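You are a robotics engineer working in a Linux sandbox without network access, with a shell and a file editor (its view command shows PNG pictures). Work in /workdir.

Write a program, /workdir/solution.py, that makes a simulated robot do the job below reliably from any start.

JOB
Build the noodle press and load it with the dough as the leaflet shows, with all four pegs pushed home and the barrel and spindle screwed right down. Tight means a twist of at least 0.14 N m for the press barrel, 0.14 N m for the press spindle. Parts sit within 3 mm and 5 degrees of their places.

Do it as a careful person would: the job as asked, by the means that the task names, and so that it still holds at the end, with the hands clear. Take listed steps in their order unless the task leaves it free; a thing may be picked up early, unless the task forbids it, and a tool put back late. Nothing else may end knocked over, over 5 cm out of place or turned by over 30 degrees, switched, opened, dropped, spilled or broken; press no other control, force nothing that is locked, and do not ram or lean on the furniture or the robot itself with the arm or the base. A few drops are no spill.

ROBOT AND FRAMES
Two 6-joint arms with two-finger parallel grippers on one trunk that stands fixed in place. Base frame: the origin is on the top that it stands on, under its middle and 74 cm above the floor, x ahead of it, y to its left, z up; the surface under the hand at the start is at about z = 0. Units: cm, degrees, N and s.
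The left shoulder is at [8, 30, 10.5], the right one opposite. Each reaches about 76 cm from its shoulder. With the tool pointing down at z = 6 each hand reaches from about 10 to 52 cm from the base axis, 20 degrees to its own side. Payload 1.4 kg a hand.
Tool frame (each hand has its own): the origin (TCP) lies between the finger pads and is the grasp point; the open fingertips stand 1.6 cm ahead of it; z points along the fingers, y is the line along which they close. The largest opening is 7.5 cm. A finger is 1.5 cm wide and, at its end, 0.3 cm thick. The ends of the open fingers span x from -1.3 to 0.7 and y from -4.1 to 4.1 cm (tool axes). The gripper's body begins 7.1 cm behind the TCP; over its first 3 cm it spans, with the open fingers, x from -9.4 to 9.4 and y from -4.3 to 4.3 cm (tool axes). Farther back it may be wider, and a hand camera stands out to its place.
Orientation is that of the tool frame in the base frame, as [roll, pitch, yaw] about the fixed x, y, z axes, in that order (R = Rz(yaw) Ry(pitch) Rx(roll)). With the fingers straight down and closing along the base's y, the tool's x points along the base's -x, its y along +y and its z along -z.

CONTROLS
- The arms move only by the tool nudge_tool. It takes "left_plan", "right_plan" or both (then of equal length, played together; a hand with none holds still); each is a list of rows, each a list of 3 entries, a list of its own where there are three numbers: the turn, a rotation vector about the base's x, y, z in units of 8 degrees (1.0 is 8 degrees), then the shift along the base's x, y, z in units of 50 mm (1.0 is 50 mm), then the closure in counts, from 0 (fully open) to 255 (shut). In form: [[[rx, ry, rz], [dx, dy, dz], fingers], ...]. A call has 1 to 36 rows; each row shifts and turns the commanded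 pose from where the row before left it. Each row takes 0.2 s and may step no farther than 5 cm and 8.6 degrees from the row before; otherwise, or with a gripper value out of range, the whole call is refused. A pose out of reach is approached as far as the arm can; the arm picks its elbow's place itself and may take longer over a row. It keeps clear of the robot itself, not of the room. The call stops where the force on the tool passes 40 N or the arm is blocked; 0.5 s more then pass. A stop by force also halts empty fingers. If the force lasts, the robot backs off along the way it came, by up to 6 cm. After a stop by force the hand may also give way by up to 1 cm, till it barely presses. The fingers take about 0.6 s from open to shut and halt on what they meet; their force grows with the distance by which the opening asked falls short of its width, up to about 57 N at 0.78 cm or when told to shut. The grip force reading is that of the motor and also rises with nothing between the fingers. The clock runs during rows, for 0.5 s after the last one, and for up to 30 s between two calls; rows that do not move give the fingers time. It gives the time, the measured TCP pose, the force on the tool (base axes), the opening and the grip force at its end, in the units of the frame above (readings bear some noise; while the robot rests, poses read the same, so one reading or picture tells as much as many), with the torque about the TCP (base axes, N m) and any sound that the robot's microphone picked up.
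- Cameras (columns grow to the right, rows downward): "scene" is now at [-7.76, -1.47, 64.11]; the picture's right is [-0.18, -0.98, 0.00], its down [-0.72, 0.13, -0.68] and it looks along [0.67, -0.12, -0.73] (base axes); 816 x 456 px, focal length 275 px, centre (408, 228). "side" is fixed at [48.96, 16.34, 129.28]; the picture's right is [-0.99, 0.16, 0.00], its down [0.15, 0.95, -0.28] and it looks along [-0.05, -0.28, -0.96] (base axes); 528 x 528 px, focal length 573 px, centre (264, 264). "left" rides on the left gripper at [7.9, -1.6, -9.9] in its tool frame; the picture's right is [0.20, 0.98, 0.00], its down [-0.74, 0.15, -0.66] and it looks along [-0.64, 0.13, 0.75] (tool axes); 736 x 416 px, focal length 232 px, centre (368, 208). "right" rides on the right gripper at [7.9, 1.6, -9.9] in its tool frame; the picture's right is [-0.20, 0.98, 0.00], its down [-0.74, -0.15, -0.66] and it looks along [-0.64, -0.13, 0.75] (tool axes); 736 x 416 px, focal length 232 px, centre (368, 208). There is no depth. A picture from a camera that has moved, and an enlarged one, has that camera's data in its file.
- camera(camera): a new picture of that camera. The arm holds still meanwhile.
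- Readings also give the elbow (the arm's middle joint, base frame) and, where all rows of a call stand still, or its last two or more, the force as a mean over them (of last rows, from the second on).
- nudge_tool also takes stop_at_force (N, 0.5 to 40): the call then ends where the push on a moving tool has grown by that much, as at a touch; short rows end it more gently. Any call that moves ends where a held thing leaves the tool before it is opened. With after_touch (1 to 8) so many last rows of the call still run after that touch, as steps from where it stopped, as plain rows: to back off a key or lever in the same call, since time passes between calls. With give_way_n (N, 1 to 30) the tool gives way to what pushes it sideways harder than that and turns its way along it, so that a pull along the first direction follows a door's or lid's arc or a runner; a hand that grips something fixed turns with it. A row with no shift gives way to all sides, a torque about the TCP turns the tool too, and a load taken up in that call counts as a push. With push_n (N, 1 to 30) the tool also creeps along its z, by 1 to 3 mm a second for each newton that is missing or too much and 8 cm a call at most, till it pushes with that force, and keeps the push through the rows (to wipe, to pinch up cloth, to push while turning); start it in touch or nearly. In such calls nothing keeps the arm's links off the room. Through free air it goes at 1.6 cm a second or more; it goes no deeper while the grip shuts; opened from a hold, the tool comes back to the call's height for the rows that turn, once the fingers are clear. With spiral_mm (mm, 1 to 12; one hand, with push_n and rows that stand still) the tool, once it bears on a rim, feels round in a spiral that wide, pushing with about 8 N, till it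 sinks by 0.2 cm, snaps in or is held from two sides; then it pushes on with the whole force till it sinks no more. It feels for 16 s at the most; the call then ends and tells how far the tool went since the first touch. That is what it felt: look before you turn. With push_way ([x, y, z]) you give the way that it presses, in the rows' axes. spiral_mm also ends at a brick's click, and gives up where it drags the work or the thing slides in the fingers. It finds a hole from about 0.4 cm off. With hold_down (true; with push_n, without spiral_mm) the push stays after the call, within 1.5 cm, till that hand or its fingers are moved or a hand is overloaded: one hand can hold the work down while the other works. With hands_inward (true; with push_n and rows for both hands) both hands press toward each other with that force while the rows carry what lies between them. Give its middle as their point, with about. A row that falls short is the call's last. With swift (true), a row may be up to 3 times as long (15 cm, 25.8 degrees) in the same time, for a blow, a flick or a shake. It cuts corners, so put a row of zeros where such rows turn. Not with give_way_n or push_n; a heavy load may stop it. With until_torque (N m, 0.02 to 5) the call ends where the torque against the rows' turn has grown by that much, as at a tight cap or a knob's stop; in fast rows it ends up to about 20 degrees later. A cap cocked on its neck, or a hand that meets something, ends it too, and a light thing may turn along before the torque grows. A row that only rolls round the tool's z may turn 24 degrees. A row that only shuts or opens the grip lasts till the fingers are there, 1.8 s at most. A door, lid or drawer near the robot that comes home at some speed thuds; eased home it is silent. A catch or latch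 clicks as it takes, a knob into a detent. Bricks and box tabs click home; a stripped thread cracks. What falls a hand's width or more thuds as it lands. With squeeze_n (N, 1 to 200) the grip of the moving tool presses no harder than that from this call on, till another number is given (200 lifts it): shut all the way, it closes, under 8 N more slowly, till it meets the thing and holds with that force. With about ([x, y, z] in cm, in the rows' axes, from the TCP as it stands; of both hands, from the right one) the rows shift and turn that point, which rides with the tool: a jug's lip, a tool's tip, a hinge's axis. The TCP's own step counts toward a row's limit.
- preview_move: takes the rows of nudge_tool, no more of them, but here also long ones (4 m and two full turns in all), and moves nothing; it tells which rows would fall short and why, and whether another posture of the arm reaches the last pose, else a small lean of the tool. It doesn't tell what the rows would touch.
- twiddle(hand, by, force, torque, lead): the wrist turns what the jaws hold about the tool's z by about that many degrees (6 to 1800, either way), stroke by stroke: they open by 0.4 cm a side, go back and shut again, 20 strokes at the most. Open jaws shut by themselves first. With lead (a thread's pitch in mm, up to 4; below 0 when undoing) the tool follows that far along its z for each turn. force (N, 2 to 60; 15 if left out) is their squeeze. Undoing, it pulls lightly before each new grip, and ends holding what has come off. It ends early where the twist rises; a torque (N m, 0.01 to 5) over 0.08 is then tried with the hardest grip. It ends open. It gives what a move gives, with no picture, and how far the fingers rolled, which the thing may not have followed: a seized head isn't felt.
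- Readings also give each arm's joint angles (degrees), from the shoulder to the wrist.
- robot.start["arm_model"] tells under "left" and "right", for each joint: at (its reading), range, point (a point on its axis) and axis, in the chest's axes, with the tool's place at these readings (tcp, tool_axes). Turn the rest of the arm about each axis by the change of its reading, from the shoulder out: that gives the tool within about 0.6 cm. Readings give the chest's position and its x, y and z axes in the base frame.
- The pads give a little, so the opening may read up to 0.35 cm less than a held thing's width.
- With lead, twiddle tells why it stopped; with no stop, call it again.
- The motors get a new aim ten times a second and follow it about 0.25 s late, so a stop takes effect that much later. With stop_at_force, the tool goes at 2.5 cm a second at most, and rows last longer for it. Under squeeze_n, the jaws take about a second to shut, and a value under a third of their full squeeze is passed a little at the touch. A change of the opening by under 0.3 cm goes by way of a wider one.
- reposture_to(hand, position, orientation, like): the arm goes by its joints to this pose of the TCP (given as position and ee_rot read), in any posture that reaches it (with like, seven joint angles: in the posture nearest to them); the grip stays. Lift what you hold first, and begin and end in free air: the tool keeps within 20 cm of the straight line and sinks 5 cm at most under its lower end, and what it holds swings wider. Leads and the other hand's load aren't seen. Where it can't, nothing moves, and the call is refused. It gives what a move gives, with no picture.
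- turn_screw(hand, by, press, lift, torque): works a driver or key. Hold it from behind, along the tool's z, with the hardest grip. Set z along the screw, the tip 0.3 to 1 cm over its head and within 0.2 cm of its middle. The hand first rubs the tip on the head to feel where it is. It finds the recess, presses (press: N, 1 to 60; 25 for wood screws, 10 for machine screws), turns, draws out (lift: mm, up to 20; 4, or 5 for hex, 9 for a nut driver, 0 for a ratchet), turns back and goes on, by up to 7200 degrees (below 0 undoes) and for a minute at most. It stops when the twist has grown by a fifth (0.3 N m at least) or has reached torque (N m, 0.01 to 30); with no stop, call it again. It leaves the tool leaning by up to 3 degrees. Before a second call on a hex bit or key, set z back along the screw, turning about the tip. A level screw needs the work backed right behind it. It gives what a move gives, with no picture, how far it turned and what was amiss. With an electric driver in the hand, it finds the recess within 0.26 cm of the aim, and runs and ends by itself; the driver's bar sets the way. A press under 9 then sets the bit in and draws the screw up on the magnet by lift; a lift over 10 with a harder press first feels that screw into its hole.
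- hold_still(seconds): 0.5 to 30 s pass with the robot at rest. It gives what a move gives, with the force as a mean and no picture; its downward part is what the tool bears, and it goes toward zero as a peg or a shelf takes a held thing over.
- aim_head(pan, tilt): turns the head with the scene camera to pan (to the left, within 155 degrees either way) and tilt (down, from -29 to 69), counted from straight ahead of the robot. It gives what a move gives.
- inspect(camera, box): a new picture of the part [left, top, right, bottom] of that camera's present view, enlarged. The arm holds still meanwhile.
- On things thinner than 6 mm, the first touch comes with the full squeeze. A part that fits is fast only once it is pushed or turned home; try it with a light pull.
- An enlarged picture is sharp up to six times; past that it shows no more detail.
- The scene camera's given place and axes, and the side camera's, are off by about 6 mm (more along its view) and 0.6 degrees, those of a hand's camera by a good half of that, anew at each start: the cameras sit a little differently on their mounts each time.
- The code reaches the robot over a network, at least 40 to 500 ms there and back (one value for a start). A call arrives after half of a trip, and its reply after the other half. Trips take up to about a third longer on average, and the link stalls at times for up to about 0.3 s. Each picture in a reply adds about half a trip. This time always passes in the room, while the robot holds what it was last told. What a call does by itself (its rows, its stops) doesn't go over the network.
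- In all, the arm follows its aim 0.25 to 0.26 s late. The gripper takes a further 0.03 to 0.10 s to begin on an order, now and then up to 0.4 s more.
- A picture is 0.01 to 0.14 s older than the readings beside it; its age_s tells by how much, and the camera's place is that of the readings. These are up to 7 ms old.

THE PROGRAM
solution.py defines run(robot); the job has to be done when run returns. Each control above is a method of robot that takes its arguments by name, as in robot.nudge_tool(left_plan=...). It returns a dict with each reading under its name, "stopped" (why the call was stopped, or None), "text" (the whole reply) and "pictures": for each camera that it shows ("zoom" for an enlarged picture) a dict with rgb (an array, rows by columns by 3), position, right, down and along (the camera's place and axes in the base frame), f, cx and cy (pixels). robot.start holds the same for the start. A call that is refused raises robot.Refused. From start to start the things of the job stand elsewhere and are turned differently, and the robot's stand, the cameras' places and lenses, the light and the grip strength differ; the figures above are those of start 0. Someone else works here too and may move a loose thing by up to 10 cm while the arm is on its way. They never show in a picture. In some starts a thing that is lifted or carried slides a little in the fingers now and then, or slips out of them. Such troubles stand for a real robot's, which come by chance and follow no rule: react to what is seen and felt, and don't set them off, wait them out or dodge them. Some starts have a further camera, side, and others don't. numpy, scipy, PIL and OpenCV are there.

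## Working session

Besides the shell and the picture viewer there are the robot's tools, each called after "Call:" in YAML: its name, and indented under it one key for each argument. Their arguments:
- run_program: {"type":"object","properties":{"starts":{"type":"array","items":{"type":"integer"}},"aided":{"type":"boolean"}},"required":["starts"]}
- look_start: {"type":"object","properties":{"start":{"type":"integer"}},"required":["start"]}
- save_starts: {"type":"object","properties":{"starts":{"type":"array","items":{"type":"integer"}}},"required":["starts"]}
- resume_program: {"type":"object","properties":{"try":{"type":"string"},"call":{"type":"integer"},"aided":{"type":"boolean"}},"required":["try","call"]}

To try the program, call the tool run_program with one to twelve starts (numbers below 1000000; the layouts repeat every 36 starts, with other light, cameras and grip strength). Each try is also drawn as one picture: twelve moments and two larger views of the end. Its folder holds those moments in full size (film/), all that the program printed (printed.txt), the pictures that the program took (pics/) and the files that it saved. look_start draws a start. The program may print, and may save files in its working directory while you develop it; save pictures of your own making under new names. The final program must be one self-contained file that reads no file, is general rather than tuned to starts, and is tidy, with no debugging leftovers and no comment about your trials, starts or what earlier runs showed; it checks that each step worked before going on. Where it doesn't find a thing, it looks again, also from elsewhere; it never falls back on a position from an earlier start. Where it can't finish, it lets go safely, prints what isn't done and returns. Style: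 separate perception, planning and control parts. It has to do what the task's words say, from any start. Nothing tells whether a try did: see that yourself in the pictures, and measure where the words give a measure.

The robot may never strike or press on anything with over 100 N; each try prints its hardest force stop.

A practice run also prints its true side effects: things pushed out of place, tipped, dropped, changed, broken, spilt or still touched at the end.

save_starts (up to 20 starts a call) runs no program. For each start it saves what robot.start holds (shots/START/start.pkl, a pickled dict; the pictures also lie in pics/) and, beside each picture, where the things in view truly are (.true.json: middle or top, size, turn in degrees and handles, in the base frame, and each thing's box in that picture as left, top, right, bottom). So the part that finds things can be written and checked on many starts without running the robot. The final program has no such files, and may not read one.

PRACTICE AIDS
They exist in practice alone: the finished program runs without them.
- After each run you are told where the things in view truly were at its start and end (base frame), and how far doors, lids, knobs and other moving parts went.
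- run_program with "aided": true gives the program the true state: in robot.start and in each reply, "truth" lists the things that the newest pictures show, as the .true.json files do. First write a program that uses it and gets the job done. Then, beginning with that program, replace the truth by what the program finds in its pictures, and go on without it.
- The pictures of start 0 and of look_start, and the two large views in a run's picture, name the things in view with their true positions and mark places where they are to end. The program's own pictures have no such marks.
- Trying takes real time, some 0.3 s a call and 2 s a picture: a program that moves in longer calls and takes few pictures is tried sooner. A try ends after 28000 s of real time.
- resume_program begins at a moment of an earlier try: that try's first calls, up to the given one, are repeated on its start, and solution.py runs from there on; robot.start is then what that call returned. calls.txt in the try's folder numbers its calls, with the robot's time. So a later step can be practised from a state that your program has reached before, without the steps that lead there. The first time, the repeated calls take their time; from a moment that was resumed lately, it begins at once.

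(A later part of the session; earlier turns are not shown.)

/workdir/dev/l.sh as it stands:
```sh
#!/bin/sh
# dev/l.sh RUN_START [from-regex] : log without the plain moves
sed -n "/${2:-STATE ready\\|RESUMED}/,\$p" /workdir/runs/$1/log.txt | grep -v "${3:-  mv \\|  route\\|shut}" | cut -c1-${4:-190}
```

```bash
cd /workdir; dev/l.sh 036_start0 "#280 " "shake\|route\|shut" 150 | sed -n '1,46p' | sed 's/miss//; s/ M \[.*//' ; grep "PLAN.*beam" runs/036_start0/log.txt | cut -c1-100
```

```text
#280 t621    mv r free (38.96 17.29 5.61 y-168.8 t133.6)  [0.06 -0.13 0.05 | -0.2 0.3 0.3] F [-1.0, -1.7, 0.5]
#282 t626    mv r free (40.19 17.55 4.56 y-169.3 t133.1)  [0.08 -0.00 0.14 | 0.3 -0.2 0.2] F [-1.4, -2.2, -0.2]
#284 t629    mv r free (40.30 17.65 7.01 y-169.4 t133.0)  [0.10 0.08 0.19 | 0.2 -0.3 0.1] F [-1.3, -1.9, -1.9]
#285 t636    mv r free (32.21 -6.71 30.78 y-172.9 t132.4)  [0.19 0.10 0.01 | -0.0 -0.2 0.9] F [0.2, 1.7, -1.3]
#287 t636   LOOK k0287 right True q held=0.78 mera=0.80 sure=0.83 tool [0.01 -0.02 -0.02 | 0.3 0.1 0.2] base[0.03 -0.00 -0.01 | 0.0 -0.0 -0.2] held [-
#288 t638    mv r free (32.13 -6.83 30.74 y-174.8 t132.3)  [0.10 0.03 0.01 | 0.3 -0.1 0.1] F [-0.4, 0.4, -1.2]
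#290 t638   LOOK k0290 right True q held=0.79 mera=0.80 sure=0.84 tool [0.03 -0.06 0.00 | -0.1 0.1 -0.0] base[-0.10 0.08 0.01 | -0.0 0.0 0.2] held [-0
#291 t641    mv r free (31.97 -6.78 30.00 y-174.3 t132.5)  [0.05 -0.01 0.01 | -0.1 0.0 -0.1] F [0.8, 0.1, -1.6]
#292 t644    mv r CONT (31.93 -6.72 28.57 y-174.3 t132.3)  [0.02 0.04 0.03 | -0.0 -0.1 -0.1] F [0.5, 0.8, -0.8]
#293 t646    mv r CONT (31.98 -6.74 25.62 y-174.4 t132.0)  [0.07 0.02 0.08 | 0.1 -0.4 -0.1] F [0.4, -0.1, -1.4]
#294 t648    mv r CONT (32.01 -6.71 22.59 y-174.4 t132.1)  [0.10 0.06 0.04 | 0.0 -0.3 -0.1] F [0.1, 0.9, -1.5]
#295 t650    mv r CONT (32.02 -6.71 19.59 y-174.3 t132.1)  [0.11 0.06 0.05 | 0.1 -0.3 -0.0] F [0.0, 1.2, -0.7]
#296 t653    mv r CONT (32.01 -6.76 16.67 y-174.2 t132.1)  [0.09 0.01 0.13 | -0.0 -0.4 -0.0] F [-0.5, -0.6, -1.8]
#297 t655    mv r CONT (31.97 -6.72 13.58 y-174.1 t132.2)  [0.05 0.06 0.03 | -0.1 -0.3 0.1] F [-0.3, -0.1, -1.3]
#298 t657    mv r CONT (32.01 -6.75 12.51 y-174.2 t132.0)  [0.09 0.02 0.47 | 0.0 -0.5 0.1] F [-1.9, -1.8, 3.4]
#298 t657  PUSHED bed True dist 0.18
#299 t659    mv r CONT (31.99 -6.76 12.59 y-174.2 t132.1)  [0.07 0.01 0.08 | 0.0 -0.4 0.0] F [-0.4, 0.4, -1.8]
#300 t660    mv r CONT (31.96 -6.78 12.57 y-174.3 t132.2)  [0.00 -0.02 -0.01 | 0.0 -0.1 0.1] F [-0.9, 0.2, -0.7]
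#302 t664    mv r free (28.73 -7.01 15.41 y-173.5 t132.3)  [0.12 0.08 -0.15 | -0.1 -0.2 0.6] F [1.0, -0.5, -0.4]
#303 t664   CHECK k0303 bed q mera=0.75 sure=0.74 sure=0.80 [0.06 0.02 0.00 | 0.0 0.0 0.0] (0.06 0.02 8.80 y-180.0 t0.0)
#304 t670    mv r free (28.98 -41.79 33.54 y152.2 t132.8)  [0.11 0.21 -0.04 | -0.4 -0.0 1.1] F [-0.2, -0.2, -0.9]
#305 t670 STATE s03 real 1449
#305 t670  PLAN right peg (28.16 -43.37 0.49 y51.3 t0.0) cost 4.5 grip 1 tool tilt 0 head 51 put (30.50 -45.50 0.50 y-80.0 t0.0) cpu 1.8
#306 t677    mv r free (27.36 -44.57 6.77 y-127.7 t179.5)  [0.19 0.05 -0.07 | 0.2 0.5 1.0] F [0.0, -1.0, -0.6]
#308 t677   LOOK k0308 right False q mera=0.68 sure=0.19 tool [0.04 -0.06 0.06 | -0.2 0.0 -0.1] peg[0.00 0.00 0.00 | 0.0 0.0 0.0]  cpu 0.2
#308 t677 MISHAP Mishap the peg is not where it was approach < pick < make < take_for < fit_part < insist
#309 t681    mv r free (27.43 -44.56 9.80 y-127.6 t179.2)  [0.04 0.07 -0.03 | 0.1 0.3 0.2] F [0.2, -0.3, -0.9]
#310 t686    mv r free (29.03 -41.82 33.38 y151.4 t133.3)  [0.17 0.18 -0.22 | 0.3 0.1 0.9] F [-0.1, -0.7, -0.8]
#317 t686   REVIEW ing ['peg'] cpu 0.3
#317 t686   FOUND [('peg', '(32.19 -45.95 0.50 y69.2 t0.0)')] cpu 0.8
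#317 t686  PLAN right peg (12.62 -55.81 -0.02 y30.5 t0.0) cost 4.6 grip 0 tool tilt 15 head 31 put (13.00 -56.00 0.00 y-20.0 t0.0) cpu 1.9
#318 t697    mv r free (12.67 -55.81 6.18 y-148.7 t165.1)  [0.22 0.10 -0.06 | 0.5 0.2 0.6] F [0.6, -0.2, 0.7]
#320 t697   LOOK k0320 right True q mera=0.82 sure=0.85 tool [-0.02 -0.06 -0.08 | 0.2 -0.0 0.0] peg[-0.09 -0.07 0.01 | -0.1 -0.0 -0.1]  cpu 0.1
#321 t700    mv r free (11.78 -56.28 3.60 y-149.3 t165.0)  [0.03 0.05 -0.05 | 0.6 0.3 0.2] F [-0.5, 0.0, 0.1]
#322 t702    mv r free (11.41 -56.56 2.00 y-149.4 t165.0)  [0.03 -0.01 -0.05 | -0.1 -0.1 0.2] F [1.5, 0.7, 0.2]
#324 t706    mv r free (11.38 -56.65 4.41 y-149.3 t164.9)  [0.03 -0.09 -0.01 | 0.3 0.2 0.2] F [0.9, 0.2, 0.1]
#325 t710    mv r free (11.95 -55.57 4.47 y160.6 t165.4)  [0.23 -0.06 0.03 | 0.5 -0.6 0.5] F [0.2, 0.8, 0.3]
#326 t710   LOOK k0326 right True q held=0.86 mera=0.77 tool [0.08 -0.08 0.02 | -0.1 0.0 0.1]  held [-0.04 0.02 0.10 | 0.0 -0.1 -0.0] cpu 0.1
#327 t712    mv r free (11.83 -55.42 2.59 y159.9 t165.2)  [0.09 0.14 -0.10 | 0.1 -0.4 -0.2] F [0.8, -0.2, -0.2]
#328 t714    mv r CONT (11.81 -55.52 1.87 y159.9 t164.8)  [0.06 0.04 0.10 | 0.2 0.0 -0.1] F [0.7, 0.4, 0.9]
#329 t715    mv r CONT (11.76 -55.51 1.87 y159.8 t164.8)  [0.02 0.05 0.10 | 0.2 0.0 -0.2] F [0.6, -0.5, 1.6]
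#331 t719    mv r free (12.94 -55.84 5.96 y160.5 t164.2)  [0.10 0.12 -0.27 | 0.7 0.5 0.4] F [0.0, -0.6, -0.5]
#331 t719  PLAN right peg (13.00 -56.00 0.00 y-20.0 t0.0) cost 2.3 grip 5 tool tilt 47 head -20 put None cpu 0.1
#332 t724    mv r free (7.75 -54.06 4.84 y161.7 t133.2)  [0.03 -0.01 -0.06 | -0.5 0.4 1.1] F [0.2, 0.1, 0.6]
#334 t724   LOOK k0334 right True q mera=0.83 sure=0.87 tool [0.03 0.03 -0.08 | 0.1 0.1 0.1] peg[-0.13 0.05 -0.01 | -0.0 0.1 -0.6]  cpu 0.2
#335 t727    mv r free (9.84 -54.70 2.99 y159.3 t132.8)  [0.35 -0.02 -0.07 | 0.3 -0.3 0.3] F [-1.0, -0.4, 0.4]
#741 t1575  PLAN left beam (32.02 19.11 0.54 y88.2 t0.2) cost 3.1 grip 3 tool tilt 35 head -92 put (
#752 t1590  PLAN left beam (33.19 24.47 0.86 y79.0 t0.4) cost 3.2 grip 2 tool tilt 20 head -101 put 
#765 t1626  PLAN right beam (13.00 0.00 0.00 y-100.0 t0.0) cost 0.5 grip 3 tool tilt 35 head 80 put 
```

```bash
cd /workdir; ls runs/036_start0/v*.jpg; python - <<'E'
import cv2,glob,numpy as np
fs=sorted(glob.glob('/workdir/runs/036_start0/v*.jpg'))[1:5]
ims=[cv2.imread(f)[300:950,550:1400] for f in fs]
cv2.imwrite('/workdir/pics/a.jpg',cv2.resize(np.concatenate(ims,1),None,fx=.42,fy=.42,interpolation=cv2.INTER_AREA))
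E
dev/l.sh 036_start0 "#335 " "shake\|route\|shut" 150 | sed -n '1,30p' | sed 's/miss//; s/ M \[.*//'
```

```text
runs/036_start0/v0194.jpg
runs/036_start0/v0275.jpg
runs/036_start0/v0317.jpg
runs/036_start0/v0377.jpg
runs/036_start0/v0752.jpg
runs/036_start0/v0881.jpg
runs/036_start0/v0901.jpg
runs/036_start0/v0921.jpg
#335 t727    mv r free (9.84 -54.70 2.99 y159.3 t132.8)  [0.35 -0.02 -0.07 | 0.3 -0.3 0.3] F [-1.0, -0.4, 0.4]
#338 t734    mv r free (10.71 -55.25 2.01 y159.9 t132.9)  [0.07 -0.14 0.09 | -0.3 -0.1 0.2] F [0.2, 0.6, 0.2]
#340 t738    mv r free (10.82 -55.17 4.24 y159.3 t133.2)  [0.09 -0.02 -0.08 | 0.3 0.1 0.1] F [0.4, 0.9, -1.6]
#341 t745    mv r free (31.20 -22.05 12.37 y-96.9 t134.9)  [0.68 -0.84 -0.14 | -2.3 -1.4 -0.1] F [0.0, -3.7, 0.3]
#343 t745   LOOK k0343 right True q held=0.87 mera=0.67 sure=0.68 tool [0.05 -0.22 0.13 | -0.5 -0.0 -0.2] base[-0.02 0.51 0.18 | -0.6 -0.1 -0.8] held 
#344 t748    mv r free (30.83 -21.21 12.51 y-98.5 t135.1)  [0.51 -0.69 -0.27 | -1.6 -0.5 -0.7] F [0.7, -5.4, -0.1]
#349 t755   LOOK k0349 right True q held=0.88 mera=0.60 sure=0.46 tool [0.02 -0.01 -0.03 | -0.2 -0.1 -0.4] base[-0.13 1.01 -0.12 | 0.5 -0.5 -1.9] held
#350 t758    mv r free (29.73 -19.93 12.35 y-99.5 t134.2)  [0.11 -0.39 -0.15 | -1.8 -0.1 -0.1] F [0.5, -5.7, 0.8]
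#355 t766   LOOK k0355 right True q held=0.87 mera=0.69 sure=0.68 tool [0.02 -0.13 -0.01 | -0.1 0.1 0.1] base[-0.27 0.99 -0.03 | -1.6 0.2 -0.4] held [
#356 t769    mv r free (29.15 -18.70 12.43 y-101.2 t135.5)  [-0.15 -0.52 -0.44 | -1.3 0.8 -0.6] F [0.9, -5.5, 0.6]
#361 t777   LOOK k0361 right False q held=0.87 mera=0.54 sure=0.42 tool [-0.02 -0.26 -0.10 | -0.1 0.0 0.3] base[0.00 0.00 -0.03 | 1.7 0.3 -0.0] held [
#361 t777 MISHAP Mishap the first lower peg and its place are not both in sight line_up < insert < fit_part < insist
#362 t780    mv r free (29.22 -19.86 16.81 y-98.7 t133.8)  [0.44 0.51 0.21 | 1.7 -1.1 1.0] F [-0.3, -0.1, -0.5]
#363 t785    mv r free (25.11 -42.62 4.59 y-158.8 t132.8)  [0.29 -0.14 -0.27 | -0.4 -0.3 1.0] F [-0.2, 0.3, 1.3]
#364 t785   LOOK k0364 right True q held=0.85 mera=0.66 tool [0.00 0.05 -0.03 | -0.1 0.1 -0.1]  held [0.02 0.00 -0.00 | 0.1 0.6 0.1] cpu 0.2
#365 t788    mv r free (24.83 -42.86 3.25 y-158.8 t132.0)  [-0.03 -0.01 0.01 | -0.3 0.2 0.0] F [1.0, 0.8, -0.1]
#366 t789    mv r CONT (24.92 -42.96 2.45 y-159.1 t131.6)  [0.06 -0.11 0.14 | -0.0 -0.1 -0.1] F [0.1, -0.2, 0.9]
#367 t791    mv r CONT (24.93 -42.96 2.45 y-159.1 t131.6)  [0.07 -0.11 0.14 | -0.0 -0.1 -0.1] F [-0.2, -0.3, 1.9]
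#369 t795    mv r free (21.74 -44.00 5.14 y-158.8 t131.9)  [-0.00 0.11 -0.29 | -0.1 0.2 0.3] F [0.2, 0.7, -0.6]
#370 t799    mv r free (29.09 -41.80 33.44 y152.1 t132.9)  [0.22 0.25 -0.14 | -0.1 -0.1 1.3] F [-0.4, -0.8, -1.0]
#377 t799   REVIEW ing [] cpu 0.5
#377 t799   FOUND [] cpu 0.0
#377 t799  PLAN right peg (27.00 -42.00 0.50 y20.0 t0.0) cost 5.0 grip 5 tool tilt 47 head 20 put None cpu 0.1
#378 t807    mv r free (21.94 -44.01 5.14 y-158.8 t133.5)  [0.18 -0.10 -0.27 | -0.6 0.3 0.8] F [0.7, 0.3, 0.6]
#380 t807   LOOK k0380 right True q mera=0.81 sure=0.83 tool [0.04 0.14 -0.03 | -0.2 0.1 -0.2] peg[0.20 0.01 0.00 | -0.2 -0.0 -0.1]  cpu 0.2
#381 t810    mv r free (24.10 -43.09 3.43 y-159.8 t132.7)  [0.30 0.14 -0.14 | 0.5 -0.1 0.6] F [-0.9, -0.5, -0.6]
#383 t815    mv r free (25.09 -42.74 2.39 y-159.8 t132.8)  [0.15 0.07 -0.04 | 0.1 -0.2 0.2] F [0.2, 0.2, 0.8]
#385 t818    mv r free (25.09 -42.66 4.90 y-160.2 t133.1)  [0.05 0.11 0.06 | 0.3 0.2 0.2] F [-0.8, -0.7, 0.4]
#386 t823    mv r free (29.67 -18.32 11.97 y-101.4 t135.1)  [0.79 -1.08 -0.41 | -2.6 -1.0 -1.3] F [0.7, -4.9, 1.6]
#388 t823   LOOK k0388 right True q held=0.88 mera=0.68 sure=0.52 tool [-0.00 -0.06 0.04 | -0.3 -0.1 0.1] base[-0.06 -0.05 0.04 | -1.3 -0.1 -0.2] held
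```

View /workdir/pics/a.jpg

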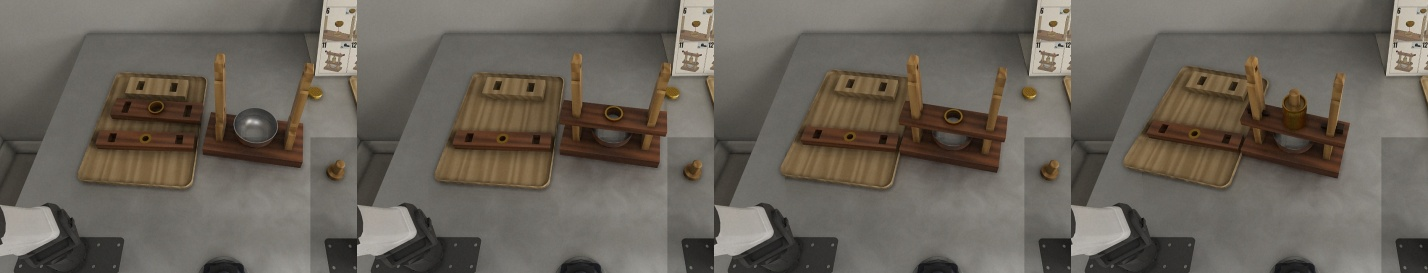

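```bash
cd /workdir; f() { sed 's/miss//; s/ M \[.*//; s/mera=/c/; s/sure=/s/g'; }; grep -n "PUSHED.*peg\|CHECK.*peg\|WIGGLE.*peg" runs/036_start{0,1,2,8}/log.txt | cut -d: -f1,3 | sed 's/runs.036_//; s/.log.txt//' | f | cut -c1-150; dev/l.sh 036_start2 "#24[0-9] " "route\|shut" 185 | sed -n '1,22p' | f
```

```text
start0:#412 t869  PUSHED first lower peg True dist 1.99
start0:#418 t876   CHECK k0418 first lower peg q c0.55 s0.64 s0.86 [0.05 -0.06 0.07 | -0.2 1.6 0.2] (-10.10 -0.06 10.57 y0.2 t1.6)
start0:#469 t1006  PUSHED second lower peg True dist 2.43
start0:#475 t1013   CHECK k0475 second lower peg q c0.75 s0.60 s0.80 [0.33 -0.08 -0.25 | -0.4 -6.2 0.1] (10.48 -0.08 10.25 y-179.9 t6.2)
start0:#803 t1710  PUSHED first upper peg True dist 2.16
start0:#809 t1717   CHECK k0809 first upper peg q c0.65 s0.74 s0.85 [-0.21 -0.04 0.03 | -0.4 0.3 -1.1] (-10.36 -0.04 23.43 y-1.1 t0.4)
start0:#853 t1828  PUSHED second upper peg True dist 2.44
start0:#859 t1834   CHECK k0859 second upper peg q c0.62 s0.52 s0.77 [0.54 0.04 0.08 | 2.4 4.5 0.7] (10.69 0.04 23.48 y-179.2 t5.1)
start1:#317 t804  PUSHED first lower peg True dist 2.38
start1:#323 t812   CHECK k0323 first lower peg q c0.71 s0.57 s0.83 [-0.28 -0.06 0.06 | -0.5 0.4 -1.8] (-10.43 -0.06 10.56 y-1.8 t0.6)
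start1:#388 t974  PUSHED second lower peg True dist 2.24
start1:#394 t982   CHECK k0394 second lower peg q c0.70 s0.63 s0.80 [-0.03 -0.22 -0.32 | 0.5 -8.3 4.0] (10.12 -0.22 10.18 y-176.0 t8.3)
start1:#774 t1957  PUSHED first upper peg True dist 2.30
start1:#780 t1965   CHECK k0780 first upper peg q c0.67 s0.63 s0.85 [-0.15 -0.11 -0.05 | 1.7 0.7 -0.8] (-10.30 -0.11 23.35 y-0.8 t1.9)
start1:#825 t2087  WIGGLE second upper peg 1.85 dist 1.79
start1:#826 t2089  PUSHED second upper peg True dist 1.91
start1:#832 t2097   CHECK k0832 second upper peg q c0.66 s0.65 s0.81 [-0.07 0.23 0.10 | 0.6 -0.8 -0.2] (10.08 0.23 23.50 y179.8 t1.0)
start2:#197 t489  PUSHED first lower peg True dist 2.30
start2:#203 t495   CHECK k0203 first lower peg q c0.74 s0.71 s0.83 [-0.10 0.19 0.06 | -0.2 0.2 -2.6] (-10.25 0.19 10.56 y-2.6 t0.3)
start2:#250 t615  PUSHED second lower peg True dist 2.26
start2:#256 t622   CHECK k0256 second lower peg q c0.80 s0.67 s0.84 [0.56 -0.10 0.06 | -0.9 3.8 0.1] (10.71 -0.10 10.56 y-179.9 t3.9)
start8:#327 t666  PUSHED first lower peg True dist 2.29
start8:#333 t673   CHECK k0333 first lower peg q c0.71 s0.62 s0.73 [-0.01 -0.04 0.04 | -1.2 -0.4 0.4] (-10.16 -0.04 10.54 y0.4 t1.3)
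start8:#362 t746  PUSHED second lower peg True dist 2.36
start8:#368 t752   CHECK k0368 second lower peg q c0.76 s0.71 s0.82 [0.26 -0.01 -0.30 | 0.1 -8.5 1.3] (10.41 -0.01 10.20 y-178.7 t8.5)
start8:#742 t1505  PUSHED first upper peg True dist 2.24
start8:#748 t1511   CHECK k0748 first upper peg q c0.72 s0.83 s0.85 [-0.05 -0.06 -0.02 | 1.6 0.5 -0.3] (-10.20 -0.06 23.38 y-0.3 t1.7)
start8:#794 t1613  WIGGLE second upper peg 1.85 dist 1.93
start8:#795 t1614  PUSHED second upper peg True dist 2.26
start8:#801 t1621   CHECK k0801 second upper peg q c0.74 s0.76 s0.87 [0.08 -0.04 -0.03 | 1.7 -0.7 -1.1] (10.23 -0.04 23.37 y178.9 t1.8)
#240 t594    mv l free (9.47 -12.81 3.44 y19.8 t133.3)  [0.04 -0.08 0.36 | -0.4 -0.5 -0.2] F [0.3, -1.7, -0.6]
#241 t596    mv shake [-0.10 0.05 0.11 | -0.0 -0.1 -0.2] off 0.16
#242 t599    mv shake [-0.05 0.09 -0.42 | 0.5 0.4 0.4] off 0.46
#243 t601    mv l free (8.23 -13.16 1.92 y20.6 t133.3)  [-0.06 -0.01 -0.02 | 0.0 -0.3 0.1] F [0.1, 0.1, 0.2]
#245 t605    mv l free (8.32 -13.28 4.39 y20.3 t133.3)  [0.12 -0.09 0.04 | -0.3 -0.4 0.1] F [-0.4, 0.5, -0.2]
#246 t610    mv l free (40.37 6.54 12.43 y81.1 t133.2)  [0.11 -0.01 0.07 | -0.1 0.2 -0.0] F [-0.6, -0.5, 0.0]
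#248 t610   LOOK k0248 left True q held=0.88 c0.81 s0.71 tool [-0.06 -0.03 0.00 | -0.1 -0.0 -0.1] base[0.06 0.12 0.04 | -0.1 0.2 -0.2] held [0.14 -0.04 0.04 | -0.2 3.6 -0.4] cpu
#249 t613    mv l free (40.37 6.06 12.27 y80.1 t129.4)  [0.01 0.06 -0.08 | -0.1 0.0 -0.1] F [-0.2, 0.5, 0.6]
#250 t615    mv l CONT (40.12 4.64 12.38 y80.3 t129.3)  [0.01 0.12 0.02 | -0.3 0.1 0.1] F [0.8, 1.9, 1.8]
#250 t615  PUSHED second lower peg True dist 2.26
#251 t617    mv l CONT (40.15 4.69 12.36 y80.2 t129.3)  [0.02 0.06 0.01 | -0.3 0.0 0.1] F [0.5, 1.2, 1.9]
#252 t618    mv l CONT (40.15 4.67 12.39 y80.1 t129.3)  [0.02 0.05 0.02 | -0.3 -0.0 0.1] F [0.7, 0.7, 2.0]
#254 t622    mv l free (40.67 8.08 15.10 y80.8 t130.0)  [-0.06 0.03 -0.13 | 0.4 0.4 0.1] F [-2.0, -0.7, -0.9]
#256 t622   CHECK k0256 second lower peg q c0.80 s0.67 s0.84 [0.56 -0.10 0.06 | -0.9 3.8 0.1] (10.71 -0.10 10.56 y-179.9 t3.9)
#256 t622 STATE s05 real 1309
#257 t629    mv l free (34.65 2.16 13.90 y170.4 t105.3)  [0.16 -0.10 -0.08 | 0.0 0.1 0.1] F [1.2, 0.2, 0.6]
#259 t629   LOOK k0259 left True q c0.73 s0.52 tool [0.09 0.07 -0.01 | 0.1 -0.1 -0.0] base[0.03 -0.11 -0.04 | -0.0 0.1 -0.4]  cpu 0.2
#260 t632    mv l free (36.82 1.77 13.45 y170.7 t105.5)  [0.10 -0.03 0.09 | -0.1 0.3 -0.2] F [-1.1, 0.7, 0.5]
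#261 t634    mv l free (38.88 1.63 12.92 y170.8 t105.2)  [0.02 0.19 0.14 | -0.1 0.0 0.1] F [-1.6, -1.0, -0.2]
#262 t636    mv shake [-0.12 0.05 0.06 | -0.1 -0.1 0.1] off 0.15
#263 t638    mv shake [0.01 -0.06 -0.20 | 0.2 0.1 0.1] off 0.23
#264 t640    mv l CONT (38.75 0.92 12.63 y169.5 t105.2)  [-0.01 0.07 -0.15 | 0.2 0.0 -0.0] F [-0.2, 0.6, -0.9]
```

```bash
cd /workdir; f() { sed 's/miss//; s/ M \[.*//; s/mera=/c/; s/sure=/s/g'; }; for r in $(ls runs | grep "^0[12]"); do if grep -q "PUSHED.*peg" runs/$r/log.txt 2>/dev/null; then echo $r $(grep -o "3.2, [0-9.]*)" runs/$r/solution.py | head -1); grep -B3 "PUSHED.*peg" runs/$r/log.txt | grep "CONT\|PUSHED" | f | cut -c1-130 | head -4; fi; done | head -50
```

```text
017_start4 3.2, 0.25)
#420 t830    mv r CONT (38.93 -7.77 12.61 y-85.5 t133.3)  [-0.01 0.01 0.09 | -0.1 0.3 -0.2] F [-1.4, 0.3, 0.5]
#420 t830  PUSHED first lower peg True dist 2.14
022_start4 3.2, 0.25)
#469 t931    mv l CONT (36.75 17.53 12.45 y95.4 t129.3)  [-0.10 0.17 0.03 | 0.1 -0.1 0.3] F [0.4, 1.0, 0.9]
#469 t931  PUSHED second lower peg True dist 2.33
029_start4 3.2, 0.25)
#834 t1722    mv r CONT (38.04 -7.98 25.13 y-91.2 t129.2)  [-0.02 -0.23 -0.06 | 0.0 0.0 0.1] F [-0.2, -0.8, -0.4]
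#834 t1722  PUSHED first upper peg True dist 2.38
```

```bash
cd /workdir; f() { sed 's/miss//; s/mera=/c/; s/sure=/s/g'; }; dev/l.sh 036_start8 "STATE t07" "route\|  mv . free\|shake" 200 | sed '/STATE s09/q' | f | sed 's/ M \[.*op/ op/' | cut -c1-175
```

```text
#534 t1107 STATE t07 real 1860
#534 t1107  PLAN left dough (31.24 -21.84 0.40 y-28.9 t0.1) cost 1.8 grip 2 tool tilt 32 head -74 put None cpu 0.1
#537 t1114   LOOK k0537 left True q c0.82 s0.82 tool [0.05 0.17 0.04 | -0.2 -0.1 -0.0] dough[-0.04 -0.02 -0.03 | 0.2 0.0 0.0]  cpu 0.2
#543 t1129    shut left (4, 3.3000000000000003) 3.29 0.00
#547 t1137   LOOK k0547 left False q held=0.21 tool [0.00 0.00 0.00 | 0.0 0.0 0.0] base[0.00 0.00 0.00 | 0.0 0.0 0.0] held [-0.12 -0.01 -0.17 | -0.1 0.1 0.1] cpu 0.1
#547 t1137 MISHAP Mishap the dough and its place are not both in sight line_up < insert < fit_part < insist
#550 t1146   LOOK k0550 left False q held=0.15 tool [0.00 0.00 0.00 | 0.0 0.0 0.0]  held [0.05 0.00 0.08 | -0.0 0.1 0.0] cpu 0.1
#553 t1152    mv l CONT (58.30 21.29 2.85 y120.3 t147.8)  [-0.01 -0.08 0.00 | 0.1 0.1 0.1] F [0.5, -0.6, -0.2] op 3.29 
#554 t1153    mv l CONT (58.11 21.31 2.42 y120.4 t147.9)  [-0.21 -0.05 -0.42 | 0.1 0.5 0.1] F [0.6, 0.0, -0.2] op 3.29 
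#567 t1162   REVIEW ing ['dough'] cpu 0.4
#567 t1162   FOUND [('dough', '(30.92 -21.86 0.49 y-28.9 t0.1)')] cpu 0.4
#567 t1162  PLAN left dough (30.92 -21.86 0.49 y-28.9 t0.1) cost 1.9 grip 2 tool tilt 32 head -74 put None cpu 0.1
#570 t1174   LOOK k0570 left True q c0.73 s0.46 tool [0.03 0.19 0.15 | -0.1 0.0 -0.0] dough[0.34 -0.14 -0.18 | 0.2 0.0 -0.0]  cpu 0.2
#573 t1177   LOOK k0573 left False q c0.73 s0.45 tool [-0.08 -0.01 -0.06 | -0.1 -0.0 -0.1] dough[0.00 0.00 0.00 | 0.0 0.0 0.0]  cpu 0.2
#573 t1177 MISHAP Mishap the dough is not where it was approach < pick < make < take_for < fit_part < insist
#585 t1187   REVIEW ing ['dough'] cpu 0.4
#585 t1187   FOUND [('dough', '(30.91 -21.87 0.50 y-28.9 t0.0)')] cpu 0.5
#585 t1187  PLAN left dough (30.91 -21.87 0.50 y-28.9 t0.0) cost 2.0 grip 2 tool tilt 32 head -89 put None cpu 0.1
#588 t1199   LOOK k0588 left True q c0.74 s0.46 tool [0.13 0.13 0.05 | -0.1 0.0 -0.1] dough[0.26 -0.19 -0.21 | 0.2 -0.0 -0.0]  cpu 0.2
#594 t1214    shut left (4, 3.3000000000000003) 3.29 0.20
#598 t1223   LOOK k0598 left False q held=0.20 tool [0.00 0.00 0.00 | 0.0 0.0 0.0] base[0.00 0.00 0.00 | 0.0 0.0 0.0] held [0.59 0.06 0.94 | 0.4 -0.3 -0.2] cpu 0.1
#598 t1223 MISHAP Mishap the dough and its place are not both in sight line_up < insert < fit_part < insist
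#601 t1233   LOOK k0601 left False q held=0.18 tool [0.00 0.00 0.00 | 0.0 0.0 0.0]  held [-0.20 0.00 -0.32 | -0.0 0.0 0.0] cpu 0.1
#603 t1237    mv l CONT (58.19 21.14 3.30 y120.0 t148.4)  [-0.10 -0.06 -0.22 | 0.1 0.3 0.2] F [0.5, 0.1, 0.2] op 3.29 
#604 t1238    mv l CONT (58.00 21.14 2.89 y120.3 t148.6)  [-0.28 -0.06 -0.64 | 0.1 0.7 0.3] F [0.9, 0.3, -0.4] op 3.29 
#617 t1247   REVIEW ing ['dough'] cpu 0.5
#617 t1247   FOUND [('dough', '(30.90 -21.71 0.50 y-28.9 t0.0)')] cpu 0.6
#617 t1247  PLAN right dough (30.90 -21.71 0.50 y-28.9 t0.0) cost 2.2 grip 3 tool tilt 45 head -44 put None cpu 0.1
#620 t1258   LOOK k0620 right True q c0.76 s0.63 tool [-0.01 0.33 0.09 | -0.1 0.3 -0.2] dough[0.65 -0.39 -0.15 | -0.0 -0.0 -0.0]  cpu 0.2
#623 t1262   LOOK k0623 right True q c0.75 s0.60 tool [0.04 0.11 -0.05 | -0.0 0.1 -0.1] dough[0.03 0.03 -0.04 | -0.1 -0.0 -0.0]  cpu 0.2
#629 t1277    shut right (4, 3.3000000000000003) 3.31 0.40
#633 t1286   LOOK k0633 right True q held=0.58 c0.76 s0.78 tool [-0.04 0.08 -0.02 | 0.2 -0.1 0.0] base[-0.02 -0.06 -0.00 | -0.1 0.1 -0.2] held [-0.12 -0.05 -0.17 | 0.1 -0.1 -0
#639 t1296   LOOK k0639 right True q held=0.61 c0.76 s0.79 tool [-0.01 -0.00 -0.04 | -0.0 -0.0 -0.1] base[-0.07 0.04 0.00 | 0.0 -0.0 0.0] held [0.01 -0.02 -0.02 | 0.1 0.1 -0.1
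#642 t1304    mv r CONT (37.40 13.58 18.35 y-150.5 t135.5)  [-0.01 0.00 0.04 | -0.1 0.0 -0.0] F [-0.8, 0.0, 0.7] op 3.30 
#642 t1304  PUSHED dough True dist 3.46
#643 t1305    mv r CONT (37.36 13.60 18.35 y-150.4 t135.5)  [-0.05 0.02 -0.00 | -0.1 0.0 0.1] F [0.9, 0.5, -0.3] op 3.30 
#644 t1306    mv r CONT (37.36 13.52 18.32 y-150.4 t135.6)  [-0.05 -0.06 -0.04 | -0.2 0.1 -0.0] F [0.1, -0.3, -0.1] op 3.30 
#648 t1310   CHECK k0648 dough q c0.76 s0.79 s0.00 [0.00 0.00 0.00 | 0.0 -0.0 0.0] (-0.00 0.00 12.33 y-75.0 t0.0)
#650 t1317 STATE s08 real 2043
#650 t1317  PLAN left plunger (9.50 -7.00 0.00 y-135.0 t0.0) cost 0.4 grip 2 tool tilt 32 head -135 put None cpu 0.1
#653 t1325   LOOK k0653 left True q c0.85 s0.86 tool [0.08 0.19 0.01 | -0.2 -0.1 0.1] plunger[0.03 0.01 0.02 | -0.1 -0.1 0.0]  cpu 0.1
#656 t1333    shut left (25, 0.0) 1.90 21.60
#661 t1344   LOOK k0661 left True q held=0.83 c0.77 s0.75 tool [-0.01 -0.09 -0.07 | 0.0 0.1 -0.1] base[0.18 0.09 0.00 | -0.0 -0.1 0.2] held [0.06 -0.00 -0.08 | -0.1 0.2 0.1] c
#664 t1347   LOOK k0664 left True q held=0.85 c0.77 s0.76 tool [0.04 -0.02 0.01 | 0.0 -0.0 -0.0] base[-0.01 -0.02 -0.01 | -0.0 0.1 -0.1] held [-0.01 -0.00 0.01 | 0.0 -0.1 -0.0
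#667 t1354    mv l CONT (37.86 14.02 19.65 y-179.1 t147.1)  [0.09 0.03 0.65 | -0.6 -1.2 0.1] F [0.1, -0.4, 1.9] op 1.90 
#668 t1359    mv l CONT (37.86 13.98 19.33 y-179.6 t147.1)  [0.09 0.00 0.63 | -0.7 -1.2 -0.3] F [-1.6, -0.1, 1.6] op 1.90 
#668 t1359  WIGGLE plunger -0.60 dist 0.04
#669 t1360    mv l CONT (37.91 14.00 19.36 y-179.7 t147.6)  [0.14 0.02 0.37 | -0.5 -0.6 -0.3] F [0.4, 0.6, 2.2] op 1.90 
#669 t1360  PUSHED plunger True dist 0.07
#670 t1362    mv l CONT (37.92 14.02 19.45 y-179.9 t147.8)  [0.15 0.04 0.08 | -0.3 -0.4 -0.4] F [-0.7, 0.4, 1.1] op 1.90 
#671 t1363    mv l CONT (37.92 14.01 19.46 y-179.9 t147.8)  [0.15 0.03 0.09 | -0.3 -0.4 -0.4] F [-1.8, 0.5, 0.7] op 1.90 
#675 t1367   CHECK k0675 plunger q c0.72 s0.66 s0.81 [-0.09 -0.12 0.51 | -1.7 -0.0 0.4] (-0.09 -0.12 15.64 y-104.6 t1.7)
#677 t1373 STATE s09 real 2099
```

```bash
cd /workdir; python - <<'E'
import cv2,numpy as np
ims=[cv2.imread('/workdir/runs/036_start8/k%04d.jpg'%n)[:,736:] for n in (537,570,588,620,639,648)]
cv2.imwrite('/workdir/pics/a.jpg',cv2.resize(np.concatenate([np.concatenate(ims[:3],1),np.concatenate(ims[3:],1)]),None,fx=.62,fy=.62,interpolation=cv2.INTER_AREA))
E
grep -h "shut.*(4," runs/03*/log.txt runs/02*/log.txt; grep -h "CHECK.*plunger" runs/*/log.txt | cut -c1-150; dev/l.sh 036_start8 "#537 " "xxxx" 175 | sed -n '2,9p'
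```

```text
#700 t1494    shut right (4, 3.3000000000000003) 3.33 0.40
#699 t1767    shut right (4, 3.3000000000000003) 3.31 0.60
#543 t1129    shut left (4, 3.3000000000000003) 3.29 0.00
#594 t1214    shut left (4, 3.3000000000000003) 3.29 0.20
#629 t1277    shut right (4, 3.3000000000000003) 3.31 0.40
#782 t1602   CHECK k0782 plunger q mera=0.77 sure=0.77 sure=0.86 [0.02 0.01 -0.09 | 0.2 0.0 -0.0] (0.02 0.01 15.04 y-75.0 t0.2)
#739 t1569   CHECK k0739 plunger q mera=0.76 sure=0.75 sure=0.84 [0.02 -0.15 -0.11 | 1.5 0.0 -0.0] (0.02 -0.15 15.02 y-90.0 t1.5)
#737 t1856   CHECK k0737 plunger q mera=0.71 sure=0.63 sure=0.84 [-0.13 -0.06 -0.13 | 0.4 -0.1 0.0] (-0.13 -0.06 15.00 y-90.0 t0.4)
#675 t1367   CHECK k0675 plunger q mera=0.72 sure=0.66 sure=0.81 [-0.09 -0.12 0.51 | -1.7 -0.0 0.4] (-0.09 -0.12 15.64 y-104.6 t1.7)
#538 t1117    mv l free (30.86 -20.47 4.76 y106.6 t148.3) miss [0.03 0.12 -0.10 | -0.1 -0.0 0.4] F [-1.2, 1.6, 0.7] M [0.03, 0.05, 0.0] op 5.39 
#539 t1119    mv shake [-0.01 -0.21 0.08 | -0.3 -0.0 -0.0] off 0.23
#540 t1122    mv shake [0.03 -0.05 0.04 | 0.0 -0.2 0.0] off 0.08
#541 t1124    mv l free (31.07 -21.29 3.51 y106.5 t148.4) miss [0.00 0.14 0.06 | 0.0 0.2 0.2] F [-0.4, 0.7, 0.5] M [0.01, 0.03, -0.05] op 5.39 
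#543 t1129    shut left (4, 3.3000000000000003) 3.29 0.00
#544 t1131    mv l free (31.11 -21.59 5.90 y106.6 t148.1) miss [0.03 -0.08 0.07 | -0.2 0.1 0.3] F [-0.2, 1.3, -0.6] M [0.01, 0.0, 0.0] op 3.29 
#544 t1131    route 3 cpu 0.4
#545 t1137    mv l free (37.71 13.68 21.12 y-179.6 t147.7) miss [0.04 -0.07 0.15 | -0.6 -0.2 0.2] F [0.1, -0.8, 0.7] M [0.02, 0.0, -0.01] op 3.29 
```

View /workdir/pics/a.jpg

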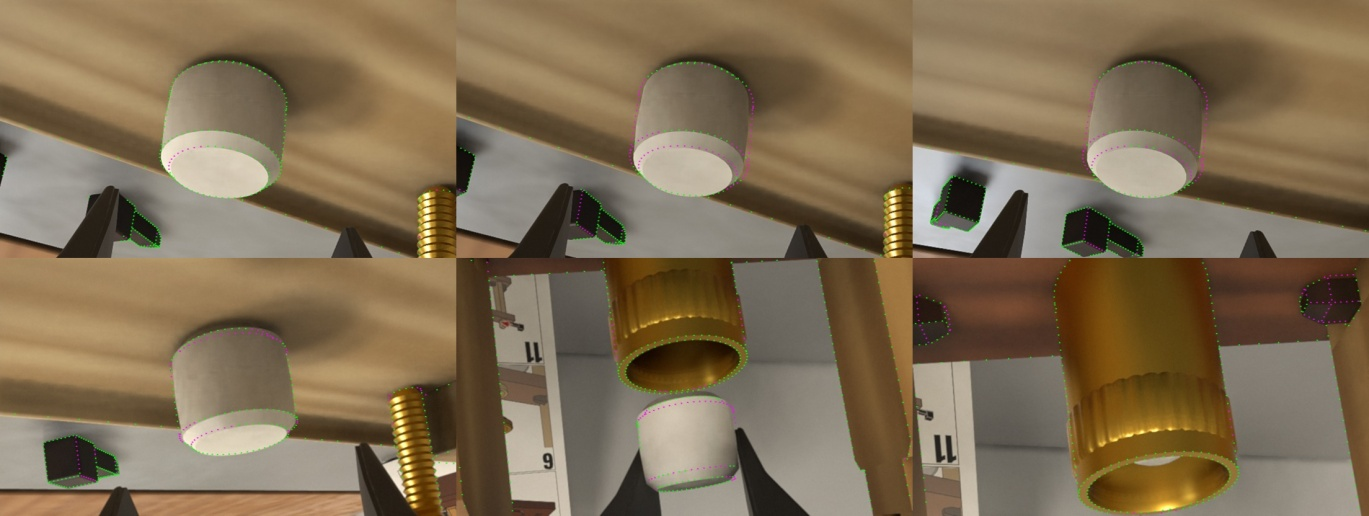

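```bash
cd /workdir; for r in $(grep -l "PLAN.*dough" runs/*/log.txt); do echo $r; grep -A14 "PLAN.*dough" $r | grep "shut\|LOOK.*held\|PUSHED" | cut -c1-110 | head -3; grep -m1 "PUSHED dough" $r;  done 2>/dev/null | head -60; ls old | head -30
```

```text
runs/024_start4/log.txt
#642 t1346    shut right (3.5,) 3.02 3.00
#644 t1350 MISHAP Mishap the fingers shut to 3.0 cm on the dough pick < make < take_for < fit_part < insist
#663 t1375    shut right (3.5,) 3.02 3.60
runs/025_start4/log.txt
#642 t1345    shut right (2.5,) 3.02 3.70
#646 t1356   LOOK k0646 right True q held=0.59 mera=0.78 sure=0.82 tool [0.10 0.09 -0.14 | -0.1 -0.0 0.0] base
#709 t1468    shut left (2.5,) 2.70 6.30
#656 t1376  PUSHED dough False dist 3.67
runs/036_start0/log.txt
#700 t1494    shut right (4, 3.3000000000000003) 3.33 0.40
#704 t1503   LOOK k0704 right True q held=0.63 mera=0.60 sure=0.80 tool [-0.05 0.05 0.11 | -0.1 -0.0 0.2] base
#708 t1514  PUSHED dough True dist 3.53
runs/036_start1/log.txt
#617 t1555 MISHAP Mishap stopped in row 3 (right hand): the held thing left the tool; the commanded pose is no
#658 t1649 MISHAP Mishap stopped in row 3 (right hand): the held thing left the tool; the commanded pose is no
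#699 t1767    shut right (4, 3.3000000000000003) 3.31 0.60
#706 t1788  PUSHED dough True dist 3.50
runs/036_start8/log.txt
#543 t1129    shut left (4, 3.3000000000000003) 3.29 0.00
#547 t1137   LOOK k0547 left False q held=0.21 tool [0.00 0.00 0.00 | 0.0 0.0 0.0] base[0.00 0.00 0.00 | 0.0 0
#594 t1214    shut left (4, 3.3000000000000003) 3.29 0.20
#642 t1304  PUSHED dough True dist 3.46
20_shapes.py
25_parts.py
30_fit.py
```

```bash
cd /workdir; f() { sed 's/miss//; s/mera=/c/; s/sure=/s/g'; }; dev/l.sh 036_start1 "STATE t07" "route\|  mv . free\|shake" 200 | sed '/STATE s09/q' | f | sed 's/ M \[.*op/ op/' | cut -c1-150 | grep -v REVIEW;  grep -B3 -A1 "#617 " runs/036_start1/log.txt | cut -c1-200 | head -8; sed -n '614,618p' runs/036_start1/calls.txt; ls runs | grep "02[4-9]"; for r in 026 027; do grep -h "shut\|dough" runs/${r}_start4/log.txt | cut -c1-120 | head -8; done
```

```text
#605 t1523 STATE t07 real 2125
#605 t1523  PLAN right dough (32.32 -24.72 0.39 y-31.0 t0.2) cost 1.7 grip 3 tool tilt 45 head 74 put None cpu 0.1
#609 t1535   LOOK k0609 right True q c0.76 s0.70 tool [-0.04 -0.12 -0.20 | 0.2 0.2 -0.2] dough[0.03 0.38 -0.03 | -0.1 0.0 0.0]  cpu 0.2
#612 t1539   LOOK k0612 right True q c0.76 s0.72 tool [-0.04 -0.02 -0.04 | 0.0 0.0 0.0] dough[-0.04 -0.01 -0.01 | -0.1 -0.0 0.0]  cpu 0.2
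#617 t1555 STOPPED stopped in row 3 (right hand): the held thing left the tool; the commanded pose is now the measured one
#617 t1555 MISHAP Mishap stopped in row 3 (right hand): the held thing left the tool; the commanded pose is now the measured one send < shut < pick < 
#629 t1563   FOUND [] cpu 3.1
#630 t1582 TEXT ['heard: thud', 'heard: thud']
#631 t1582   FOUND [] cpu 0.5
#634 t1593   FOUND [] cpu 0.9
#637 t1603   FOUND [('dough', '(4.76 -65.04 0.01 y-43.5 t0.0)')] cpu 0.2
#637 t1603  PLAN right dough (4.76 -65.04 0.01 y-43.5 t0.0) cost 1.6 grip 3 tool tilt 45 head -149 put None cpu 0.0
#640 t1611   LOOK k0640 right False q c0.34 s0.42 tool [0.00 0.00 0.00 | 0.0 0.0 0.0] dough[0.00 0.00 0.00 | 0.0 0.0 0.0]  cpu 0.2
#640 t1611 MISHAP Mishap the dough is not where it was approach < pick < make < take_for < fit_part < insist
#652 t1622   FOUND [('dough', '(28.06 -43.04 -0.05 y-49.5 t0.1)')] cpu 0.7
#652 t1622  PLAN right dough (28.06 -43.04 -0.05 y-49.5 t0.1) cost 1.7 grip 2 tool tilt 32 head 41 put None cpu 0.1
#655 t1638   LOOK k0655 right True q c0.74 s0.73 tool [-0.04 0.07 -0.10 | 0.0 0.2 -0.1] dough[0.12 0.08 -0.08 | -0.2 0.1 0.0]  cpu 0.2
#658 t1649 STOPPED stopped in row 3 (right hand): the held thing left the tool; the commanded pose is now the measured one
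#658 t1649 MISHAP Mishap stopped in row 3 (right hand): the held thing left the tool; the commanded pose is now the measured one send < shut < pick < 
#670 t1656   FOUND [] cpu 3.1
#671 t1676 TEXT ['heard: thud', 'heard: thud']
#672 t1676   FOUND [] cpu 0.6
#675 t1688   FOUND [] cpu 0.8
#678 t1698   FOUND [] cpu 0.6
#681 t1708   FOUND [] cpu 0.7
#683 t1716   FOUND [] cpu 0.7
#685 t1721   FOUND [] cpu 0.8
#688 t1733   FOUND [] cpu 0.6
#690 t1742   FOUND [] cpu 0.7
#692 t1750   FOUND [('dough', '(35.78 -50.30 -0.04 y-89.6 t0.0)')] cpu 0.2
#692 t1750  PLAN right dough (35.78 -50.30 -0.04 y-89.6 t0.0) cost 1.6 grip 3 tool tilt 45 head -90 put None cpu 0.0
#695 t1755   LOOK k0695 right True q c0.73 s0.73 tool [-0.00 0.00 -0.09 | 0.0 0.0 0.0] dough[-0.01 -0.13 0.01 | -0.0 -0.0 -0.0]  cpu 0.1
#699 t1767    shut right (4, 3.3000000000000003) 3.31 0.60
#703 t1779   LOOK k0703 right True q held=0.60 c0.76 s0.79 tool [-0.00 0.05 -0.04 | 0.1 0.1 0.2] base[0.04 0.01 0.02 | -0.1 0.0 -0.1] held [-0.08 0.04
#706 t1788    mv r CONT (31.50 10.16 18.48 y-164.3 t135.2)  [0.00 0.02 0.08 | -0.1 -0.0 0.1] F [1.0, 1.5, 0.0] op 3.31 
#706 t1788  PUSHED dough True dist 3.50
#707 t1790    mv r CONT (31.48 10.15 18.50 y-164.3 t135.2)  [-0.01 0.00 0.01 | -0.2 -0.0 0.1] F [-0.3, -0.4, 0.0] op 3.31 
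#708 t1791    mv r CONT (31.49 10.12 18.69 y-164.5 t134.9)  [-0.01 -0.03 0.20 | 0.1 -0.2 0.2] F [0.6, 1.1, 0.5] op 3.31 
#712 t1796   CHECK k0712 dough q c0.75 s0.78 s0.00 [0.00 0.00 0.00 | -0.0 0.0 0.0] (0.00 0.00 12.33 y-90.0 t0.0)
#714 t1804 STATE s08 real 2342
#714 t1804  PLAN right plunger (46.32 -11.49 0.48 y-11.6 t0.2) cost 0.6 grip 3 tool tilt 45 head -12 put None cpu 0.0
#717 t1809   LOOK k0717 right True q c0.75 s0.76 tool [0.02 0.10 -0.07 | -0.0 -0.2 -0.0] plunger[-0.03 0.09 0.00 | -0.0 -0.1 -0.0]  cpu 0.1
#723 t1826    shut right (25, 0.0) 1.92 21.50
#727 t1835   LOOK k0727 right True q held=0.82 c0.74 s0.76 tool [-0.01 0.02 -0.02 | 0.1 0.1 0.3] base[0.06 -0.06 0.01 | -0.0 -0.0 0.0] held [-0.06 -0.
#731 t1848    mv r CONT (31.71 10.21 19.43 y-165.0 t134.2)  [0.04 -0.00 0.21 | 0.3 -0.1 0.0] F [1.0, 0.5, 1.0] op 1.92 
#731 t1848  PUSHED plunger True dist -0.08
#732 t1850    mv r CONT (31.71 10.16 19.44 y-164.7 t134.4)  [0.04 -0.06 -0.07 | -0.0 0.0 -0.0] F [-0.4, -2.3, -1.9] op 1.92 
#733 t1852    mv r CONT (31.71 10.16 19.46 y-164.8 t134.4)  [0.04 -0.05 -0.06 | -0.0 0.0 -0.0] F [-0.2, -0.1, -1.2] op 1.92 
#737 t1856   CHECK k0737 plunger q c0.71 s0.63 s0.84 [-0.13 -0.06 -0.13 | 0.4 -0.1 0.0] (-0.13 -0.06 15.00 y-90.0 t0.4)
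#739 t1865 STATE s09 real 2388
#614 t1546    mv shake [-0.19 0.13 0.07 | -0.0 0.2 0.4] off 0.26
#615 t1549    mv shake [0.13 0.06 0.09 | -0.1 -0.2 0.2] off 0.18
#616 t1552    mv r free (32.06 -24.98 3.19 y-106.3 t135.1) miss [-0.08 -0.01 -0.14 | 0.0 0.1 -0.2] F [-0.1, 0.1, 0.3] M [0.0, 0.01, 0.03] op 5.47 
#617 t1555 STOPPED stopped in row 3 (right hand): the held thing left the tool; the commanded pose is now the measured one
#617 t1555 MISHAP Mishap stopped in row 3 (right hand): the held thing left the tool; the commanded pose is now the measured one send < shut < pick < make < take_for < fit_part < insist
#618 t1558    mv r free (31.08 -27.56 9.90 y-106.8 t135.3) miss [-0.12 0.12 -0.12 | -0.1 0.2 0.3] F [0.3, -0.2, -1.0] M [-0.02, -0.01, -0.01] op 3.29 
614 1546.5 s nudge_tool
615 1549.3 s nudge_tool
616 1551.7 s nudge_tool
617 1554.8 s nudge_tool
618 1558.2 s nudge_tool
024_start4
025_start4
026_start14
027_start4
028_start4
029_start4
#790 t1624    shut left (200.0,) 4.18 50.10
#805 t1666    shut right (200.0,) 4.18 49.90
#830 t1713    shut right (200.0,) 4.18 49.90
#856 t1762    shut right (200.0,) 4.18 49.90grep: runs/026_start4/log.txt: No such file or directory
```

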